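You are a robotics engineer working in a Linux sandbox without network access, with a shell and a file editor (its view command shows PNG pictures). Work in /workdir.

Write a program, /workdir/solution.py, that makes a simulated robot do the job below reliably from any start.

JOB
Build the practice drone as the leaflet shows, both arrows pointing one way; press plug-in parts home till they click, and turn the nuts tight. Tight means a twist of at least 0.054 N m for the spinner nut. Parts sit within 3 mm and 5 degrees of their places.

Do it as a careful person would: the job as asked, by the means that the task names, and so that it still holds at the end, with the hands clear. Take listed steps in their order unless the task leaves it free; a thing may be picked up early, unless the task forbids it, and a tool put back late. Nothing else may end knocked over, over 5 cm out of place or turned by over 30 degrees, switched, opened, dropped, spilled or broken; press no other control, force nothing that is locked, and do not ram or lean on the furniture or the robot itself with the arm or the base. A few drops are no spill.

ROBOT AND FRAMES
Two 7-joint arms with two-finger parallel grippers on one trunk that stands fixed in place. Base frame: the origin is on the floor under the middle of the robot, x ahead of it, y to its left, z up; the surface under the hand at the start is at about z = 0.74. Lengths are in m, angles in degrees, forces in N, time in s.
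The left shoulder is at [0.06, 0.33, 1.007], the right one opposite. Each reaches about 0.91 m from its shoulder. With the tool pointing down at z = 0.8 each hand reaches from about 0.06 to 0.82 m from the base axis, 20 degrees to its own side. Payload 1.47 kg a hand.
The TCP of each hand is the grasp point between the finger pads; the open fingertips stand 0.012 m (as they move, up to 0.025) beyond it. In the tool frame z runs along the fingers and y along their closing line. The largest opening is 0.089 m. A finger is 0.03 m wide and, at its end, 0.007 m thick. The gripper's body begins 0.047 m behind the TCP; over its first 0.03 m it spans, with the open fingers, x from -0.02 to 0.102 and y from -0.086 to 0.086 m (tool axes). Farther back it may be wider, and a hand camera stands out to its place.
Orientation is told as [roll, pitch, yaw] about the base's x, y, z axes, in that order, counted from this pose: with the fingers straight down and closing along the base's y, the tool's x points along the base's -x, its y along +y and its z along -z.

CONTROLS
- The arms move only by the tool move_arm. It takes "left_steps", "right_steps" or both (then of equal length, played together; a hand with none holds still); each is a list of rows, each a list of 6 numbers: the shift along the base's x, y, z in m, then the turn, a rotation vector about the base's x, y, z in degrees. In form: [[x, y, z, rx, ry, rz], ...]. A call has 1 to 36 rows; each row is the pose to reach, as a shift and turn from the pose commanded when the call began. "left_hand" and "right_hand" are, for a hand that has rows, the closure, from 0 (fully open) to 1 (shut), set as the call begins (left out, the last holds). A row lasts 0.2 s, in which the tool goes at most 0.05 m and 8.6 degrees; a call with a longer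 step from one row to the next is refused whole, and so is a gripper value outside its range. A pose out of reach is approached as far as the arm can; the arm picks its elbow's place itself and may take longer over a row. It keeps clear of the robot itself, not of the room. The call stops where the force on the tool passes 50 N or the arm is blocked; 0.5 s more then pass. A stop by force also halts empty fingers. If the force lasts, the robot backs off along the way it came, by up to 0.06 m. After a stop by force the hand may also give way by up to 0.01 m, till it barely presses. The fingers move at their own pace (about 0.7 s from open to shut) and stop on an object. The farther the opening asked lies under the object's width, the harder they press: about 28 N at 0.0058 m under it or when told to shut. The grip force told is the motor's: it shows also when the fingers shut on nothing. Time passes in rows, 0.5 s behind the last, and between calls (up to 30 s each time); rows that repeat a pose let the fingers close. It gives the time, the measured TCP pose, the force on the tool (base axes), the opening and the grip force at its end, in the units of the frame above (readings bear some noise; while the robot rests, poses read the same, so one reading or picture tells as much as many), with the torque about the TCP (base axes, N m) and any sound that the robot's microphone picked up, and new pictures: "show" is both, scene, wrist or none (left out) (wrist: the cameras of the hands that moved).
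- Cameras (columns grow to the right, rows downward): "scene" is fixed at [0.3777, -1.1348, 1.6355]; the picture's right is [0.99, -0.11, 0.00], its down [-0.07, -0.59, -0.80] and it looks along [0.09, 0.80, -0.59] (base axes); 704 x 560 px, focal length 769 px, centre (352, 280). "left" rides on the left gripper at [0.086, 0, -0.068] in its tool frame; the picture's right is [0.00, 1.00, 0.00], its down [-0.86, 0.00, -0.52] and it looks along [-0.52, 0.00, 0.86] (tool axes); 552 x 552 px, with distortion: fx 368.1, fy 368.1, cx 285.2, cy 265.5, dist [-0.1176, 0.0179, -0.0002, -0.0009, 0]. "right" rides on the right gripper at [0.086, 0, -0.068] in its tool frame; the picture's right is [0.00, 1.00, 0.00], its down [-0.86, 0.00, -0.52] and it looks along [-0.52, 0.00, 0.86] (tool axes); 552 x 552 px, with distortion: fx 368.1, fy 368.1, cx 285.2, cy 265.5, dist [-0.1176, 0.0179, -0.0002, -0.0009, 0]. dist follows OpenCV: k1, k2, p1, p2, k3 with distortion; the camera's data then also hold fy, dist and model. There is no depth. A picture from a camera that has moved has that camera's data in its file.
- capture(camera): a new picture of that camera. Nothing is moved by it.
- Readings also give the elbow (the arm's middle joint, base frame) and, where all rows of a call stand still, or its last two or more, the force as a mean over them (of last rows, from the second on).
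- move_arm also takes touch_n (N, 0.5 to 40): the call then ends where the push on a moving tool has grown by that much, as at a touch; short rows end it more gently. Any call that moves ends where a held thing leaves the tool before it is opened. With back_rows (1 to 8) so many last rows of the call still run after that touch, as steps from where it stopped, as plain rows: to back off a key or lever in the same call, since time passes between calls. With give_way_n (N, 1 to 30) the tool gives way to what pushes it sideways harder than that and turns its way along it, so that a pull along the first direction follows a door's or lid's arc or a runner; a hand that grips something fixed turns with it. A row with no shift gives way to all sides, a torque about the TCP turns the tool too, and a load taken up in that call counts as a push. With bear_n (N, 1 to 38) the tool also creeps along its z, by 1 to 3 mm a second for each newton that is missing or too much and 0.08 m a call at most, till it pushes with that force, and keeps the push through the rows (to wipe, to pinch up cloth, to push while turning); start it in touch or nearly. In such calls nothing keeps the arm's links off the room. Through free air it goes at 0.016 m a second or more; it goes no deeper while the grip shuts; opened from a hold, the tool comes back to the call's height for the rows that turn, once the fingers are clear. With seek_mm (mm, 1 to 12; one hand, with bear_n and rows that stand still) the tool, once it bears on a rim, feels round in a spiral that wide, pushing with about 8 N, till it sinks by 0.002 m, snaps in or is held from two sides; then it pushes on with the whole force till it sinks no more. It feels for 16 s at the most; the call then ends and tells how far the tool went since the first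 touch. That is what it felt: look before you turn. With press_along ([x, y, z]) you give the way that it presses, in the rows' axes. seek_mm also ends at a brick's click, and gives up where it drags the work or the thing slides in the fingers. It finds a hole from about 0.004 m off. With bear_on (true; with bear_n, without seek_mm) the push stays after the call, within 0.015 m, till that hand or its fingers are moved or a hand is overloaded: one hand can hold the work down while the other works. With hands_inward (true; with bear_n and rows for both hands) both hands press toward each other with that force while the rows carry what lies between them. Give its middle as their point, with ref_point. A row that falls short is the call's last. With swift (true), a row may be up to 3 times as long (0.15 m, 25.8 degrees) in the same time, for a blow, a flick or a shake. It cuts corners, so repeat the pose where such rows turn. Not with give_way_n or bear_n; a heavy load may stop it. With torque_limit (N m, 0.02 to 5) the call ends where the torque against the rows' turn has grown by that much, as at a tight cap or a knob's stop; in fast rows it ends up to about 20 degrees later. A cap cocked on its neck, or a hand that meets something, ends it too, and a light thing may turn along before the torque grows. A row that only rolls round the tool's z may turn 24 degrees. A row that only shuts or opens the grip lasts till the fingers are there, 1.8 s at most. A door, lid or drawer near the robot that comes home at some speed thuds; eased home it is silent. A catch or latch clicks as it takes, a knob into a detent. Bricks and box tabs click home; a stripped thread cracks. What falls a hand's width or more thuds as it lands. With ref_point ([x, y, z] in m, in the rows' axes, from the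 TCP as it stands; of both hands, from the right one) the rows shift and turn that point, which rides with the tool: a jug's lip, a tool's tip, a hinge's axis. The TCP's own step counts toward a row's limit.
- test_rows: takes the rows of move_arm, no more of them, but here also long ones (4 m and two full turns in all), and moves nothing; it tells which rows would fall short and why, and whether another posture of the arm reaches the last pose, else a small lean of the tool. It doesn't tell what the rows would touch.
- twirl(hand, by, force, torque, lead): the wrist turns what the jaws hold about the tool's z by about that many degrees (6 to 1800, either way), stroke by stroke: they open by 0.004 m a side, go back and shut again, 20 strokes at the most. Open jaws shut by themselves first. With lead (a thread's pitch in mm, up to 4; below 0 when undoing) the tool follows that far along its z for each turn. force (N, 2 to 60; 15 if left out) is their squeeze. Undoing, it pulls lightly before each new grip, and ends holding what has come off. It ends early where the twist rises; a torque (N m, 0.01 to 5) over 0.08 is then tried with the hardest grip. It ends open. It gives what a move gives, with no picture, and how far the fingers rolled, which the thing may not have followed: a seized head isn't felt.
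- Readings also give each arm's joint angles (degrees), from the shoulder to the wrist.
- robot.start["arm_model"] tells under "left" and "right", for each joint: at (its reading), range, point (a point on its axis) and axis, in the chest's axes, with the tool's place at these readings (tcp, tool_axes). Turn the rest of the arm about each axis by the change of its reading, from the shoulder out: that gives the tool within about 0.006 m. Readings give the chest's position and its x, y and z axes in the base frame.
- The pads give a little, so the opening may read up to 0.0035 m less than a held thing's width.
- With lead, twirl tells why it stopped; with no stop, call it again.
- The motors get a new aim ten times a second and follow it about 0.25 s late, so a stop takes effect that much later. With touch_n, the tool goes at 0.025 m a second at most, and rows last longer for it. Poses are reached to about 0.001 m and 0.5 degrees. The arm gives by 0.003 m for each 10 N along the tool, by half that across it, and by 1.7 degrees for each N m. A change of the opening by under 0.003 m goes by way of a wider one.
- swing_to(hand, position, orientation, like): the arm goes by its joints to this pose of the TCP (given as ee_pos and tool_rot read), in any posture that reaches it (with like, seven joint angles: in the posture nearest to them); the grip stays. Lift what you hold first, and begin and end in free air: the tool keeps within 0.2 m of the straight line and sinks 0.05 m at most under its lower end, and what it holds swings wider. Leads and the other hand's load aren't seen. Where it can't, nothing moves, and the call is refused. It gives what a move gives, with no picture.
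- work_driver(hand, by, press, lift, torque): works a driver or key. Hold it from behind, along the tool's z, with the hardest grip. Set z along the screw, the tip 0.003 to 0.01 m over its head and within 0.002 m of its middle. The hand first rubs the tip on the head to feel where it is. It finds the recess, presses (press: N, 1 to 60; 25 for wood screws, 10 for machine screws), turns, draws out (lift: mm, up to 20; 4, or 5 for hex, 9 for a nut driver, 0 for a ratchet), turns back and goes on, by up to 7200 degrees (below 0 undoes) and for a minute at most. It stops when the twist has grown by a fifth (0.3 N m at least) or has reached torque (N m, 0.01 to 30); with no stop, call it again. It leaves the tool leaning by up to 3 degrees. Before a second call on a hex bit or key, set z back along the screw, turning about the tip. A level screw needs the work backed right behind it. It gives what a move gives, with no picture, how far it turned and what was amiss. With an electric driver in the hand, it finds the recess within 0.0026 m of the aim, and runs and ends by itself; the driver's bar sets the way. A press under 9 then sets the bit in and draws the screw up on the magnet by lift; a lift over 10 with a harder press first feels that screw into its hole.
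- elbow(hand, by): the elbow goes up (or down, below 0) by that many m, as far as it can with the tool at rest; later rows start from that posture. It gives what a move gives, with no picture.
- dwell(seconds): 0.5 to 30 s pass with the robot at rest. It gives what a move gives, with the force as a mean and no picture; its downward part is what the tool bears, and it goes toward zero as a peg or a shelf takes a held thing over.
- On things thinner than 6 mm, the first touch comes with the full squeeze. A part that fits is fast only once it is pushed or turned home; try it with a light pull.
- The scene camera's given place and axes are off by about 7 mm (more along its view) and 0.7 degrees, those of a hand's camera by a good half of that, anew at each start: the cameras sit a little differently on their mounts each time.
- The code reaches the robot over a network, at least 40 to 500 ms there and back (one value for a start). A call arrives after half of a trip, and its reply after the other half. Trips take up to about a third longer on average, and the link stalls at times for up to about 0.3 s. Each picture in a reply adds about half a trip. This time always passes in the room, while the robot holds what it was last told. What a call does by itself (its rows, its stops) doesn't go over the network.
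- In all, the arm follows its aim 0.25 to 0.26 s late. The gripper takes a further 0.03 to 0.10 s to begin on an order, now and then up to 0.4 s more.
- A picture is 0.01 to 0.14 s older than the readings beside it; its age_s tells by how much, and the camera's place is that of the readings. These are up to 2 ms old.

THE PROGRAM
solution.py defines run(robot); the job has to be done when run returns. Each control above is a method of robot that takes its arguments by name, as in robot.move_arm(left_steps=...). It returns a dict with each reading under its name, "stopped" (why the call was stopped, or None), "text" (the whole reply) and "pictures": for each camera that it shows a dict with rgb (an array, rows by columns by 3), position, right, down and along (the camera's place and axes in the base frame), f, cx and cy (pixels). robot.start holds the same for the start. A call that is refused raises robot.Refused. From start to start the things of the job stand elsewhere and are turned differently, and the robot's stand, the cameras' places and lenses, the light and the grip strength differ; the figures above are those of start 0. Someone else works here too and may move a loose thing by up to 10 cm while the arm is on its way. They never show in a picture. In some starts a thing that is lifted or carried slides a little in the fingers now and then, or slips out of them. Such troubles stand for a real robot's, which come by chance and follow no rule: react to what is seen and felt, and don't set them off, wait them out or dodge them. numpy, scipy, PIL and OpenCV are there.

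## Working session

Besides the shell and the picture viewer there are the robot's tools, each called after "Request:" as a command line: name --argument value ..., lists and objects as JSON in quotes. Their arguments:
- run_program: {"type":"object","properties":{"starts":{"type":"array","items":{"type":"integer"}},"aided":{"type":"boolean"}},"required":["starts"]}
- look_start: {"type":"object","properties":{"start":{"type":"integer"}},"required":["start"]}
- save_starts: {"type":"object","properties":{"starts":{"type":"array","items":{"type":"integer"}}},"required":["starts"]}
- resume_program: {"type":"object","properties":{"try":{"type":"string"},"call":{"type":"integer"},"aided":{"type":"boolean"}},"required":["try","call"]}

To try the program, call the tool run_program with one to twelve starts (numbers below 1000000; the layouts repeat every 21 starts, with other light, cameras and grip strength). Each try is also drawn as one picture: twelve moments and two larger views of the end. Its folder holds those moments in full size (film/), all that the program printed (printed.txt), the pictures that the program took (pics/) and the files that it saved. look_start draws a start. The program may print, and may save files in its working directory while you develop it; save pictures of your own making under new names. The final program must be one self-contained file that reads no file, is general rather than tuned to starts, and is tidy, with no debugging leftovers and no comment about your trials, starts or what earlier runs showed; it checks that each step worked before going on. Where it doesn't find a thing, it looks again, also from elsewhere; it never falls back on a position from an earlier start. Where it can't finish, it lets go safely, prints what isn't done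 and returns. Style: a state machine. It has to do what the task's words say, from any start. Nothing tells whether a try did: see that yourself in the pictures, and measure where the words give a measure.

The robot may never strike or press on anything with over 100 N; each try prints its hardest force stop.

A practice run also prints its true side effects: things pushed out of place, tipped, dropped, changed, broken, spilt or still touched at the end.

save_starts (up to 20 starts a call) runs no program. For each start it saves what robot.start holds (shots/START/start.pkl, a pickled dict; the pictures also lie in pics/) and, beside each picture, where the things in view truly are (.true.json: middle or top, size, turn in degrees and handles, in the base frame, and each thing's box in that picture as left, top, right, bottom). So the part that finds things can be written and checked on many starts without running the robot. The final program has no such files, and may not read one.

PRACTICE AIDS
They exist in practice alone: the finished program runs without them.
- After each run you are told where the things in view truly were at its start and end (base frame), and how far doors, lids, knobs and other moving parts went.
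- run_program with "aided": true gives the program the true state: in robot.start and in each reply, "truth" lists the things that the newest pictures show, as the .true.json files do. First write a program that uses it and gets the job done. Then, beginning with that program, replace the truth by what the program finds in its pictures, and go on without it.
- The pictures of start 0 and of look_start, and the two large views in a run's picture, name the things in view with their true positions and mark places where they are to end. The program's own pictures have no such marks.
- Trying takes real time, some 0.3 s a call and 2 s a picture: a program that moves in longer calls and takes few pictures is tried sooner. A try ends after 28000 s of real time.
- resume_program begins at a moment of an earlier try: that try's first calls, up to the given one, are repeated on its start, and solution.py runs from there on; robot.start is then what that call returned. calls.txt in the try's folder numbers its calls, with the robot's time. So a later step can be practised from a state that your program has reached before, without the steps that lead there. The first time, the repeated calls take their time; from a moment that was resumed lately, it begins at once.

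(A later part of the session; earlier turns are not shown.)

```bash
cd /workdir && ls && wc -l src/* && cat src/00_head.py src/10_solids.py src/15_parts.py
```

```text
dev
pics
runs
shots
solution.py
src
start0
tmp
  100 src/00_head.py
   76 src/10_solids.py
  100 src/15_parts.py
  199 src/20_vision.py
  193 src/25_find.py
  151 src/40_arm.py
  819 total
"""Builds the practice drone with two arms, guided by the hand cameras.

The job is a state machine (class Job). It surveys the table, calibrates both hand
cameras on the drone's frame and brings the frame into reach if need be. Each part
then goes through find, plan, grasp, carry, insert (or screw) and check, in the
leaflet's order. A part that lies, is too far off or has shifted in the fingers is
stood on a free spot first.

Poses are 4x4 matrices in the base frame; lengths are in metres, angles in degrees.
"""
import functools
import itertools
import re
from collections import namedtuple

import cv2
import numpy as np
from scipy import ndimage
from scipy.optimize import least_squares
from scipy.spatial import ConvexHull
from scipy.spatial.transform import Rotation

MM = 0.001
TABLE = 0.74
HANDS = ("left", "right")
X, Y, Z = np.eye(3)


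# ---------------------------------------------------------------- geometry

def shift(offset):
    pose = np.eye(4)
    pose[:3, 3] = offset
    return pose


def turn(vector):
    pose = np.eye(4)
    pose[:3, :3] = cv2.Rodrigues(np.radians(np.asarray(vector, float)))[0]
    return pose


def inverse(pose):
    back = np.eye(4)
    back[:3, :3] = pose[:3, :3].T
    back[:3, 3] = -pose[:3, :3].T @ pose[:3, 3]
    return back


def apply(pose, points):
    return np.asarray(points) @ pose[:3, :3].T + pose[:3, 3]


def place(pose):
    return pose[:3, 3].copy()


def moved_to(pose, position):
    return shift(position - place(pose)) @ pose


def raised(pose, height):
    return shift(Z * height) @ pose


def nudged(pose, step):
    """The pose shifted by step[:3] and turned about its own origin by step[3:]."""
    return moved_to(turn(step[3:]) @ pose, place(pose) + step[:3])


def step_between(start, end):
    spin = Rotation.from_matrix(end[:3, :3] @ start[:3, :3].T).as_rotvec(degrees=True)
    return np.r_[place(end) - place(start), spin]


def length(vector):
    return np.linalg.norm(vector, axis=-1)


def unit(vector):
    return vector / np.maximum(length(vector), 1e-12)[..., None]


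def bearing(vector):
    return np.degrees(np.arctan2(vector[1], vector[0]))


def wrap(angle, period=360):
    return (angle + period / 2) % period - period / 2


def angle_between(a, b):
    return np.degrees(np.arccos(np.clip(unit(a) @ unit(b), -1, 1)))


def tool_pose(position, heading, lean=0):
    """Fingers down, camera side toward heading; lean swings the fingers that way."""
    return shift(position) @ turn(Z * heading) @ turn(-Y * lean) @ turn(X * 180)


# ---------------------------------------------------------------- solids

class Solid:
    """A convex piece of one colour, from its corners in millimetres."""

    def __init__(self, colour, corners):
        hull = ConvexHull(np.array(corners, float))
        planes = np.unique(hull.equations.round(5), axis=0)
        self.colour = colour
        self.points = hull.points[hull.vertices] * MM
        self.normals, self.offsets = planes[:, :3], planes[:, 3] * MM
        self.middle = self.points.mean(axis=0)
        self.radius = length(self.points - self.middle).max()

    def crossing(self, starts, ends):
        """The shares of each line at which it enters and leaves the solid."""
        height = starts @ self.normals.T + self.offsets
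        rate = (ends - starts) @ self.normals.T + 1e-12
        share = -height / rate
        return np.where(rate < 0, share, -np.inf).max(axis=1), np.where(rate > 0, share, np.inf).min(axis=1)

    def hides(self, eye, points, beyond=-0.3 * MM):
        rays = points - eye
        near = length(np.cross(unit(rays), self.middle - eye)) < self.radius
        if near.any():
            enter, leave = self.crossing(eye, points[near])
            near[near] = (enter < leave) & (leave > 0) & (enter < 1 + beyond / length(rays[near]))
        return near


def lathe(colour, profile, at=(0, 0), sides=24):
    """A solid of revolution from (radius, z) pairs."""
    angles = np.arange(sides) * 2 * np.pi / sides
    return Solid(colour, [(at[0] + radius * np.cos(a), at[1] + radius * np.sin(a), z)
                          for radius, z in profile for a in angles])


def block(colour, levels, at=(0, 0)):
    """A box from (half x, half y, z) levels."""
    return Solid(colour, [(at[0] + i * x, at[1] + j * y, z) for x, y, z in levels for i in (-1, 1) for j in (-1, 1)])


def slab(colour, half_outline, low, high):
    """A prism whose outline is mirrored in x."""
    return Solid(colour, [(i * x, y, z) for x, y in half_outline for i in (-1, 1) for z in (low, high)])


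def spun(solid, angle):
    return Solid(solid.colour, apply(turn(Z * angle), solid.points) / MM)


def corners(solids):
    return np.concatenate([solid.points for solid in solids])


OPEN = 0.0888


def fingertip(opening):
    """How far the fingertips stand beyond the TCP; the fingers swing on 55 mm links."""
    return np.sqrt(0.055 ** 2 - (0.0355 - (OPEN - opening) / 2) ** 2) - 0.030


@functools.lru_cache(maxsize=None)
def fingers(millimetres, margin=0):
    """Both fingers and their links at that opening, in the tool frame."""
    inner, tip = millimetres / 2, fingertip(millimetres * MM) / MM
    sections = [[(15, inner, inner + 7, tip), (15, inner, inner + 8, tip - 18)],
                [(15, inner, inner + 14, tip - 18), (15, inner, inner + 18, tip - 38)],
                [(18, inner + 2, inner + 19, tip - 38), (18, inner + 2, inner + 42, tip - 58)],
                [(18, inner + 2, inner + 42, tip - 50), (18, 12, 48, -80)]]
    return [Solid("gripper", [(i * (x + margin), side * y, z + margin) for x, near, far, z in section
                              for y in (near - margin, far + margin) for i in (-1, 1)])
            for section in sections for side in (-1, 1)]


# ---------------------------------------------------------------- the kit
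# Sizes are in millimetres. Every part stands on z = 0; the frame's nose points along +y.

class Kind:
    """A sort of part: its looks, how it can come to rest and where it is gripped.

    period: the turn about its axis after which it is the same (0 if it is round).
    widths: its width across x and, if it may be gripped so too, across y.
    band: the heights between which the pads may hold it.
    """

    def __init__(self, name, solids, period, widths, band, tumbles):
        self.name, self.solids, self.period = name, solids, period
        self.colour = solids[0].colour
        self.widths, self.band = np.array(widths) * MM, np.array(band) * MM
        self.points = corners(solids)
        self.middle = Z * (solids[0].points[:, 2].min() + solids[0].points[:, 2].max()) / 2
        self.radius = length(self.points - self.middle).max()
        self.rests = [self.set_on(turn(tumble), 0) for tumble in [(0, 0, 0), *tumbles]]

    def bottom(self, pose):
        return apply(pose, self.points)[:, 2].min()

    def set_on(self, pose, level):
        return raised(pose, level - self.bottom(pose))


def arrow(colour, tail, neck, tip, shaft, head, z):
    return [slab(colour, [(0, tip), (head, neck)], z, z + 0.2), slab(colour, [(shaft, tail), (shaft, neck)], z, z + 0.2)]


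def motor(colour):
    solids = [lathe(colour, [(14, 8), (14, 28), (12.3, 29.5)]),
              lathe("metal", [(9.5, 0), (9.5, 8)], sides=6),
              lathe("metal", [(2.4, 29), (2.4, 45.4), (1.5, 46.4)], sides=12)]
    solids += [spun(lathe("black", [(1.5, 29.5), (1.5, 29.7)], (9.6, 0), 10), 60 * k) for k in range(6)]
    return Kind(f"{colour} motor", solids, 60, [28], (11, 28), [(90, 0, 0)])


def propeller(colour, pitch):
    chords = [(8, 2.6), (20, 6.1), (32, 8.6), (45, 9.1), (60, 8.1), (75, 5.8), (85, 1.8)]
    blade = Solid(colour, [(x, i * y, 4.6 + i * y * pitch + z) for x, y in chords for i in (-1, 1) for z in (-0.4, 0.4)])
    solids = [lathe(colour, [(7.9, 0), (7.9, 8.9)]), blade, spun(blade, 180),
              lathe("metal", [(3, 8.9), (3, 9.1)], sides=12)]
    return Kind(f"{colour} propeller", solids, 180, [16], (1.5, 9), [])


ARM_ANGLES = {"red": 45, "green": -45, "blue": -135, "yellow": 135}
SOCKETS = {colour: apply(turn(Z * angle), Y * 150) for colour, angle in ARM_ANGLES.items()}


def frame_solids():
    solids = [slab("black", [(3.3, 108.3), (28.4, 85), (28.4, -59.5), (19.5, -93), (14, -99.6)], 25.2, 30),
              block("grey", [(20.8, 25.8, 30), (20.8, 25.8, 36.2)], (0, 47)),
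              block("grey", [(20.9, 39.5, 30), (20.9, 39.5, 39)], (0, -30)),
              lathe("grey", [(8.8, 30), (8.8, 41.9)], (0, -86)),
              *arrow("orange", 81.3, 90.7, 102.9, 3.5, 10.2, 30)]
    for colour, angle in ARM_ANGLES.items():
        solids += [lathe(colour, [(13.7, 24.2), (17.75, 30), (17.75, 38)], SOCKETS[colour], 6),
                   spun(slab("black", [(8.2, 30), (8.2, 138)], 25.8, 29.1), angle),
                   spun(slab(colour, [(8.8, 90.65), (8.8, 95.2)], 25.1, 32.1), angle),
                   lathe("black", [(8, 0), (8, 24.2)], SOCKETS[colour], 12)]
    return solids


SIDES = [(90, 0, 0), (0, 90, 0), (180, 0, 0)]
FRAME = Kind("frame", frame_solids(), 360, [57], (20, 30), [])
CONTROLLER = Kind("flight controller",
                  [block("purple", [(17.75, 17.75, 6.2), (17.75, 17.75, 16.4), (17, 17, 17)]),
                   block("black", [(9, 3.5, 0), (9, 3.5, 6.2)]), *arrow("white", -13.7, -1.8, 13.6, 3.7, 11, 17)],
                  360, [36, 36], (8, 16.4), [*SIDES, (-90, 0, 0), (0, -90, 0), (23, 0, 0), (-23, 0, 0)])
CANOPY = Kind("canopy",
              [block("white", [(24.1, 29.1, 0), (24.1, 29.1, 20.3), (18.6, 23.6, 25.3)]),
               *[block("black", [(12.9, 0.75, 25.3), (12.9, 0.75, 25.5)], (0, 6 * k)) for k in range(-2, 3)]],
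              180, [48, 58], (7, 20.3), SIDES)
BATTERY = Kind("battery",
               [block("teal", [(15.8, 34, 0), (17.25, 35.55, 1.6), (17.25, 35.55, 22.7), (15.8, 34, 24)]),
                block("white", [(10, 23, 24), (10, 23, 24.2)])],
               180, [35, 72], (11, 22.7), SIDES)
MAST = Kind("antenna mast",
            [lathe("black", [(19, 49), (19, 57.5), (15.3, 60.9)]), lathe("black", [(6.4, 10.9), (6.4, 49)], sides=12),
             lathe("metal", [(3.9, 0), (3.9, 10.9)], sides=12), lathe("grey", [(11, 60.9), (11, 61.2)])],
            0, [38], (46, 57.5), [(72, 0, 0)])
NUT = Kind("spinner nut",
           [lathe("metal", [(7.9, 0), (7.9, 11.4), (7.5, 14), (5.7, 18), (3.1, 21), (0.8, 22.7)])],
           0, [16], (2, 11.4), [(90, 0, 0)])
MOTORS = {colour: motor(colour) for colour in ARM_ANGLES}
BLACK_PROPELLER, ORANGE_PROPELLER = propeller("black", -0.28), propeller("orange", 0.28)
PROPELLERS = {"red": BLACK_PROPELLER, "blue": BLACK_PROPELLER, "green": ORANGE_PROPELLER, "yellow": ORANGE_PROPELLER}

Step = namedtuple("Step", "kind seat arm")  # seat: the part's place on the frame; arm: that arm's colour
LEAFLET = [Step(CONTROLLER, shift(np.array([0, 47, 31]) * MM), None),
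           Step(CANOPY, shift(np.array([0, 47, 30]) * MM), None),
           Step(BATTERY, shift(np.array([0, -30, 30]) * MM), None),
           *[Step(MOTORS[c], shift((SOCKETS[c] + Z * 31) * MM), c) for c in MOTORS],
           Step(MAST, shift(np.array([0, -86, 31]) * MM), None),
           *[Step(PROPELLERS[c], shift((SOCKETS[c] + Z * 60.5) * MM), c) for c in PROPELLERS],
           *[Step(NUT, shift((SOCKETS[c] + Z * 69.5) * MM), c) for c in MOTORS]]
```

```bash
cd /workdir && cat src/20_vision.py src/25_find.py
```

```text
# ---------------------------------------------------------------- pictures

MOUNT = shift([0.0865, 0, -0.068]) @ turn(Z * 90) @ turn(X * -31.15)
TABLE_RGB = np.array([78, 106, 126])
HUES = {  # hue, its tolerance, least saturation
    "red": (0, 10, 0.42), "orange": (21, 10, 0.5), "yellow": (48, 13, 0.45), "green": (135, 28, 0.3),
    "teal": (181, 11, 0.45), "blue": (224, 11, 0.5), "purple": (268, 22, 0.3),
}

Seen = namedtuple("Seen", "solids pose")
Edges = namedtuple("Edges", "view points normals pixels found")
Fit = namedtuple("Fit", "pose score count")


class Lens:
    """What is learnt about one hand camera: its error of mounting and its colour cast."""

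    def __init__(self):
        self.error = np.zeros(7)  # shift in mm, turn in degrees, zoom in per cent
        self.gain = np.ones(3)

    def balance(self, views):
        """Sets the gain so that the blue table has the same colour in every camera."""
        rgb = np.concatenate([view.rgb[:330:4, ::4].reshape(-1, 3) for view in views]) + 1.0
        blue, green = np.log(rgb[:, 2] / rgb[:, 0]), np.log(rgb[:, 1] / rgb[:, 0])
        table = (blue > 0.25) & (blue < 0.95) & (green > 0.45 * blue) & (green < 0.85 * blue) & (rgb[:, 2] > 50)
        self.gain = TABLE_RGB / np.median(rgb[table], axis=0)


class View:
    """A picture from a hand camera, with the tool's pose at that moment."""

    def __init__(self, picture, lens, opening):
        self.rgb, self.lens, self.opening = picture["rgb"], lens, opening
        self.focal = np.array([picture["f"], picture.get("fy", picture["f"])])
        self.centre = np.array([picture["cx"], picture["cy"]])
        self.distortion = np.array(picture.get("dist", np.zeros(5)), float)
        self.given = shift(picture["position"])
        self.given[:3, :3] = Rotation.from_matrix(np.c_[picture["right"], picture["down"], picture["along"]]).as_matrix()
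        self.tool = self.given @ inverse(MOUNT)
        self.masks = {}

    @property
    def camera(self):
        return self.given @ shift(self.lens.error[:3] * MM) @ turn(self.lens.error[3:6])

    @property
    def gripper(self):
        return Seen(fingers(round(self.opening / MM), 0.7), self.tool)

    def project(self, points):
        local = apply(inverse(self.camera), points)
        depth = np.maximum(local[..., 2], 1e-3)
        a, b = local[..., 0] / depth, local[..., 1] / depth
        k1, k2, p1, p2 = self.distortion[:4]
        r = a * a + b * b
        bent = 1 + k1 * r + k2 * r * r
        flat = np.stack([a * bent + 2 * p1 * a * b + p2 * (r + 2 * a * a),
                         b * bent + p1 * (r + 2 * b * b) + 2 * p2 * a * b], axis=-1)
        return flat * self.focal * (1 + self.lens.error[6] / 100) + self.centre

    def rays(self, pixels):
        flat = (np.reshape(pixels, (-1, 1, 2)) - self.centre) / (self.focal * (1 + self.lens.error[6] / 100))
        flat = cv2.undistortPoints(flat, np.eye(3), self.distortion)[:, 0]
        return unit(np.c_[flat, np.ones(len(flat))]) @ self.camera[:3, :3].T

    def on_level(self, pixels, z):
        rays, eye = self.rays(pixels), place(self.camera)
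        return eye + rays * ((z - eye[2]) / np.minimum(rays[:, 2:], -1e-3))

    def holds(self, pixels, border=4):
        return ((pixels > border) & (pixels < np.array(self.rgb.shape[1::-1]) - 1 - border)).all(axis=-1)

    def image(self):
        return cv2.GaussianBlur((self.rgb * self.lens.gain).astype(np.float32), (0, 0), 0.7)

    def clear(self):
        """1 where the picture is not covered by the gripper itself."""
        clear = np.ones(self.rgb.shape[:2], np.uint8)
        for solid in fingers(round(self.opening / MM), 2):
            pixels = np.clip(self.project(apply(self.tool, solid.points)), -3000, 3000)
            cv2.fillConvexPoly(clear, cv2.convexHull(pixels.astype(np.int32)), 0)
        clear[-45:] = 0
        return clear

    def mask(self, colour):
        if not self.masks:
            hue, saturation, value = cv2.split(cv2.cvtColor(self.image / 255, cv2.COLOR_RGB2HSV))
            masks = {name: (abs(wrap(hue - middle)) < spread) & (saturation > least) & (value > 0.14)
                     for name, (middle, spread, least) in HUES.items()}
            masks["table"] = (abs(hue - 205) < 13) & (saturation > 0.24) & (saturation < 0.54) & (value > 0.24)
            masks["black"] = (value < 0.17) | ((value < 0.42) & (saturation < 0.24))
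            masks["grey"] = (value > 0.22) & (saturation < 0.24)
            masks["white"] = (value > 0.48) & (saturation < 0.22)
            masks["metal"] = saturation < 0.28
            self.masks = {name: mask.astype(np.uint8) for name, mask in masks.items()}
        return self.masks[colour]


def sample(image, pixels):
    flat = np.reshape(pixels, (-1, 2)).astype(np.float32)
    rows = np.resize(flat, (len(flat) // 1024 + 1, 1024, 2))
    values = cv2.remap(image, rows, None, cv2.INTER_LINEAR, borderMode=cv2.BORDER_REPLICATE)
    return values.reshape((-1,) + image.shape[2:])[:len(flat)].reshape(np.shape(pixels)[:-1] + image.shape[2:])


def hidden(view, points, things):
    covered = np.zeros(len(points), bool)
    for thing in things:
        back = inverse(thing.pose)
        eye, local = apply(back, place(view.camera)), apply(back, points)
        for solid in thing.solids:
            covered |= solid.hides(eye, local)
    return covered


def outline(view, solids, pose, others, spacing=4):
    """Visible points on the outlines of the solids, with their normals in the picture and colours."""
    points, normals, colours = [], [], []
    for solid in solids:
        pixels = np.clip(view.project(apply(pose, solid.points)), -900, 1400)
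        ring = cv2.convexHull(pixels.astype(np.float32), returnPoints=False)[:, 0]
        ends = np.roll(ring, -1)
        sides = length(pixels[ends] - pixels[ring]) + 1e-6
        count = max(8, int(sides.sum() / spacing))
        run = np.interp((np.arange(count) + 0.5) / count * sides.sum(), np.r_[0, np.cumsum(sides)], np.arange(len(ring) + 1))
        first, second = ring[run.astype(int)], ends[run.astype(int)]
        points.append(solid.points[first] + (solid.points[second] - solid.points[first]) * (run % 1)[:, None])
        normals.append(unit(pixels[second] - pixels[first])[:, ::-1] * [1, -1])
        colours += [solid.colour] * count
    points, normals, colours = np.concatenate(points), np.concatenate(normals), np.array(colours)
    pixels = view.project(apply(pose, points))
    keep = view.holds(pixels)
    keep[keep] = ~hidden(view, apply(pose, points[keep]), [Seen(solids, pose), view.gripper, *others])
    if keep.any():
        eye = apply(inverse(pose), place(view.camera))
        past = eye + view.rays(pixels[keep] + 1.5 * normals[keep]) @ pose[:3, :3]
        alike = np.zeros(len(past), bool)
        for solid in solids:
            alike |= solid.hides(eye, past) & (colours[keep] == solid.colour)
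        keep[keep] = ~alike
    return points[keep], normals[keep], colours[keep]


def match_edges(view, solids, pose, reach, others=()):
    """Looks along each normal, up to reach pixels, for the edge where that colour ends."""
    points, normals, colours = outline(view, solids, pose, others)
    steps = np.arange(-reach - 4, reach + 5)
    start = view.project(apply(pose, points))
    lines = start[:, None] + normals[:, None] * steps[:, None]
    profile = sample(view.image, lines)
    slope = length(profile[:, 4:-2] - profile[:, 2:-4])
    inside = np.zeros(lines.shape[:2])
    for colour in set(colours):
        inside[colours == colour] = sample(view.mask(colour), lines[colours == colour])
    before, after = (inside[:, 1:-7] + inside[:, 2:-6]) / 2, (inside[:, 6:-2] + inside[:, 7:-1]) / 2
    left, middle, right = slope[:, :-2], slope[:, 1:-1], slope[:, 2:]
    merit = np.sqrt(middle) * (0.25 + before * (1.5 - after)) * np.exp(-0.7 * (steps[4:-4] / reach) ** 2)
    merit *= (middle >= left) & (middle > right) & (middle > 7)
    best = np.arange(len(points)), merit.argmax(axis=1)
    bend = np.minimum(left[best] - 2 * middle[best] + right[best], -1e-3)
    offset = steps[4:-4][best[1]] + np.clip((left[best] - right[best]) / (2 * bend), -0.5, 0.5)
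    return Edges(view, points, normals, start + normals * offset[:, None], merit[best] > 0)


def misses(edges, pose):
    """How many pixels each found edge lies off the outline at this pose."""
    away = edges.view.project(apply(pose, edges.points)) - edges.pixels
    return (away * edges.normals).sum(axis=1)[edges.found]


ON_TABLE = np.diag([20 * MM, 20 * MM, 0, 0, 0, 30])[[0, 1, 5]]
UPRIGHT = np.diag([20 * MM, 20 * MM, 8 * MM, 0, 0, 30])[[0, 1, 2, 5]]
ANY_WAY = np.diag([20 * MM, 20 * MM, 8 * MM, 10, 10, 30])


def fit(views, solids, pose, freedom=ON_TABLE, others=(), reaches=(10, 5, 3, 2)):
    """Moves the solids till their outlines lie on the pictures' edges.

    Each row of freedom is a step that they may take, at about its expected size.
    The score is the share of the visible outline that ends on an edge.
    """
    amounts = np.zeros(len(freedom))
    for reach in reaches:
        matches = [match_edges(view, solids, nudged(pose, amounts @ freedom), reach, others) for view in views]

        def errors(trial):
            moved = nudged(pose, trial @ freedom)
            return np.concatenate([misses(edges, moved) for edges in matches] + [trial])

        amounts = least_squares(errors, amounts, loss="cauchy", f_scale=reach / 4, max_nfev=8).x
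    pose = nudged(pose, amounts @ freedom)
    count = sum(len(edges.points) for edges in matches)
    hits = sum((abs(misses(edges, pose)) < 1.1).sum() for edges in matches)
    return Fit(pose, hits / max(count, 1), count)


# ---------------------------------------------------------------- finding things

Blob = namedtuple("Blob", "view centre inside outside")
SUPPORTS = (0, 8 * MM, 16 * MM)  # the table, a holder, the propeller rack


def disc(radius):
    return cv2.getStructuringElement(cv2.MORPH_ELLIPSE, (2 * int(max(1, radius)) + 1,) * 2)


def silhouettes(view, things):
    mask = np.zeros(view.rgb.shape[:2], np.uint8)
    for thing in things:
        for solid in thing.solids:
            pixels = np.clip(view.project(apply(thing.pose, solid.points)), -3000, 3000)
            cv2.fillConvexPoly(mask, cv2.convexHull(pixels.astype(np.int32)), 1)
    return mask


def colour_masks(view, colour, scale):
    """Masks in which a part of that colour may stand out; grey ones can be on a grey holder."""
    masks = [view.mask(colour)]
    grey = view.image.max(axis=2)
    if colour == "metal":
        around = cv2.medianBlur(np.clip(grey, 0, 255).astype(np.uint8), 2 * min(int(0.02 * scale), 60) + 1)
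        masks += [((grey < share * around) & (around > 135)).astype(np.uint8) & masks[0] for share in (0.85, 0.72)]
        masks.append(view.mask("grey"))
    elif colour == "white":
        masks += [masks[0] & (grey > level) for level in (165, 185, 205)]
    elif colour == "black":
        masks.append(masks[0] & (grey < 80))
    return [cv2.morphologyEx(mask, cv2.MORPH_CLOSE, disc(1.2 * MM * scale)) for mask in masks]


def find_blobs(view, kind, known):
    """Patches of the kind's colour and of about its size, apart from the known things."""
    eye = place(view.camera)
    free = view.clear & (1 - cv2.dilate(silhouettes(view, known), disc(2)))
    blobs = []
    for mask in colour_masks(view, kind.colour, view.focal[0] / (eye[2] - TABLE)):
        _, labels, boxes, centres = cv2.connectedComponentsWithStats(mask & free)
        for label in np.nonzero(boxes[1:, 4] > 20)[0] + 1:
            spot = view.on_level(centres[label], TABLE + kind.middle[2])[0]
            size = 2 * kind.radius * view.focal[0] / apply(inverse(view.camera), spot)[2]
            fits = 0.35 < boxes[label, 2:4].max() / size < 1.5 and boxes[label, 4] > 0.02 * size ** 2
            if fits and length(spot - eye) < 0.65:
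                patch = (labels == label).astype(np.uint8)
                rim = cv2.dilate(patch, np.ones((int(0.5 * np.sqrt(boxes[label, 4])) | 1,) * 2, np.uint8))
                inside, outside = (np.argwhere(m)[:, ::-1] for m in (patch, rim & free & (1 - patch)))
                if len(outside):
                    blobs.append(Blob(view, centres[label], *(
                        view.rays(p[np.linspace(0, len(p) - 1, 67).astype(int)]) for p in (inside, outside))))
    return blobs


def gather(blobs, kind):
    """Groups blobs from different views whose rays meet; gives each group with that point."""
    groups = []
    tolerance = 4 * MM + 0.12 * kind.radius
    heights = [apply(rest, kind.middle)[2] for rest in kind.rests]
    levels = TABLE + np.arange(min(heights) - 4 * MM, max(heights) + 45 * MM, 4 * MM)
    while blobs:
        eyes = np.array([place(blob.view.camera) for blob in blobs])
        rays = np.array([blob.view.rays(blob.centre)[0] for blob in blobs])
        views = np.array([id(blob.view) for blob in blobs])
        spots = np.concatenate([eyes + rays * (z - eyes[:, 2:]) / rays[:, 2:] for z in levels])
        gaps = length(np.cross(spots[:, None] - eyes, rays)) / tolerance
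        votes = sum(np.maximum(1 - gaps[:, views == view].min(axis=1) ** 2, 0) for view in set(views))
        best = (votes - 2 * abs(spots[:, 2] - TABLE - heights[0])).argmax()
        members = [np.where(views == view, gaps[best], 9).argmin() for view in dict.fromkeys(views)]
        groups.append((spots[best], [blobs[i] for i in members if gaps[best, i] < 1]))
        blobs = [blob for blob, gap in zip(blobs, gaps[best]) if gap >= 1]
    return groups


def likeness(kind, pose, blobs):
    """How well the kind's own colour, at this pose, covers the blobs and no more."""
    back = inverse(pose)
    rays = np.concatenate([np.r_[blob.inside, blob.outside] for blob in blobs]) @ pose[:3, :3]
    eyes = np.repeat([apply(back, place(blob.view.camera)) for blob in blobs], len(rays) // len(blobs), axis=0)
    nearest, coloured = np.full(len(rays), np.inf), np.zeros(len(rays), bool)
    for solid in kind.solids:
        if solid.radius > 4 * MM:
            enter, leave = solid.crossing(eyes, eyes + rays)
            first = (enter < leave) & (enter < nearest)
            nearest[first], coloured[first] = enter[first], solid.colour == kind.colour
    inside, outside = coloured.reshape(len(blobs), 2, -1).mean(axis=(0, 2))
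    return inside - outside


def showing(views, point, known=()):
    """The views that show the point, the nearest first."""
    def shows(view):
        pixel = view.project(point)
        return view.holds(pixel, 10) and view.clear[int(pixel[1]), int(pixel[0])] and not hidden(view, point[None], known)[0]

    return sorted(filter(shows, views), key=lambda view: length(place(view.camera) - point))


def guess_poses(kind, spot, blobs):
    """The few likeliest ways for the kind to rest at that spot."""
    guesses = []
    for number, rest in enumerate(kind.rests):
        period = kind.period if number == 0 else 360
        for yaw in np.linspace(0, period, max(1, int(np.radians(period) * kind.radius / (6 * MM))), endpoint=False):
            pose = turn(Z * yaw) @ rest
            offset = spot - apply(pose, kind.middle)
            if offset[2] < TABLE + 22 * MM:
                offset[2] = TABLE + min(SUPPORTS, key=lambda level: abs(TABLE + level - offset[2]))
            pose = shift(offset) @ pose
            guesses.append((likeness(kind, pose, blobs), number, pose))
    guesses.sort(key=lambda guess: -guess[0])
    upright = [guess for guess in guesses if guess[1] == 0][:4 if kind.period == 60 else 2]
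    tumbled = [guess for guess in guesses if guess[1] > 0 and guess[0] > upright[0][0] - 0.03][:3]
    return [pose for merit, _, pose in upright + tumbled if merit > 0.3]


def tilt(pose):
    return angle_between(pose[:3, 2], Z)


def find(kind, views, known, near=None, within=0.2):
    """All the places where the views show a part of that kind, the most convincing first."""
    fits = []
    for spot, blobs in gather([blob for view in views for blob in find_blobs(view, kind, known)], kind):
        if near is not None and length((spot - near)[:2]) > within:
            continue
        showers = [view for view in showing(views, spot, known) if length(place(view.camera) - spot) < 0.6]
        if not showers or len(blobs) < 0.4 * len(showers):
            continue
        blobs = sorted(blobs, key=lambda blob: (blob.view not in showers, length(place(blob.view.camera) - spot)))
        freedom = UPRIGHT if len(showers) > 1 else ON_TABLE
        trials = [fit(showers[:4], kind.solids, pose, freedom, known, (8, 4, 2)) for pose in guess_poses(kind, spot, blobs[:3])]
        trials = [trial for trial in trials if trial.count > 15 and kind.bottom(trial.pose) > TABLE - 4 * MM]
        if trials:
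            fits.append(max(trials, key=lambda trial: trial.score + 0.06 * (tilt(trial.pose) < 5)))
    distinct = []
    for found in sorted(fits, key=lambda found: -found.score):
        middle = apply(found.pose, kind.middle)
        if found.score > 0.45 and all(length(apply(other.pose, kind.middle) - middle) > 0.015 for other in distinct):
            distinct.append(found)
    return distinct


def find_frame(views):
    """The frame's rough pose: where sockets of all four colours lie in their square."""
    cell = 3 * MM
    xs, ys = np.arange(0.2, 1.1, cell), np.arange(-0.8, 0.8, cell)
    grid = np.stack(np.meshgrid(xs, ys, [TABLE + 34 * MM]), axis=-1)[:, :, 0]
    seen, shares = np.zeros(grid.shape[:2], np.float32), dict.fromkeys(SOCKETS, 0)
    for view in views:
        pixels = view.project(grid)
        visible = view.holds(pixels) & (sample(view.clear, pixels) > 0)
        seen += visible
        for colour in SOCKETS:
            shares[colour] = shares[colour] + visible * sample(view.mask(colour), pixels)
    for colour in SOCKETS:
        share = shares[colour] / (seen + 0.5)
        shares[colour] = np.maximum(cv2.GaussianBlur(share, (0, 0), 3) - cv2.GaussianBlur(share, (0, 0), 12), 0) ** 0.5
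    best, pose = 1.9, None
    for yaw in range(0, 360, 2):
        votes = sum(np.roll(shares[colour], -np.round(apply(turn(Z * yaw), at)[1::-1] * MM / cell).astype(int), (0, 1))
                    for colour, at in SOCKETS.items())
        if votes.max() > best:
            row, column = np.unravel_index(votes.argmax(), votes.shape)
            best, pose = votes.max(), shift([xs[column], ys[row], TABLE]) @ turn(Z * yaw)
    return pose


def calibrate(views, frame):
    """Fits the cameras' errors of mounting and the frame's pose to the same pictures."""
    lenses = list(dict.fromkeys(view.lens for view in views))
    spread = np.r_[1, 1, 1, np.tile([5, 5, 5, 0.5, 0.5, 0.5, 0.3], len(lenses))]

    def settle(values):
        for lens, error in zip(lenses, values[3:].reshape(-1, 7)):
            lens.error = error
        return nudged(frame, values[:3] @ ON_TABLE)

    values = np.concatenate([np.zeros(3)] + [lens.error for lens in lenses])
    views = [view for view in views if view.holds(view.project(place(frame)), -60)]
    for reach in (30, 18, 10, 5, 3, 2):
        solids = FRAME.solids if reach < 15 else [solid for solid in FRAME.solids if solid.colour in HUES]
        matches = [match_edges(view, solids, settle(values), reach) for view in views]

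        def errors(trial):
            pose = settle(trial)
            return np.concatenate([misses(edges, pose) for edges in matches] + [trial / spread])

        values = least_squares(errors, values, loss="cauchy", f_scale=reach / 4, x_scale=spread, max_nfev=10).x
    return fit(views, FRAME.solids, settle(values), reaches=(2,))
```

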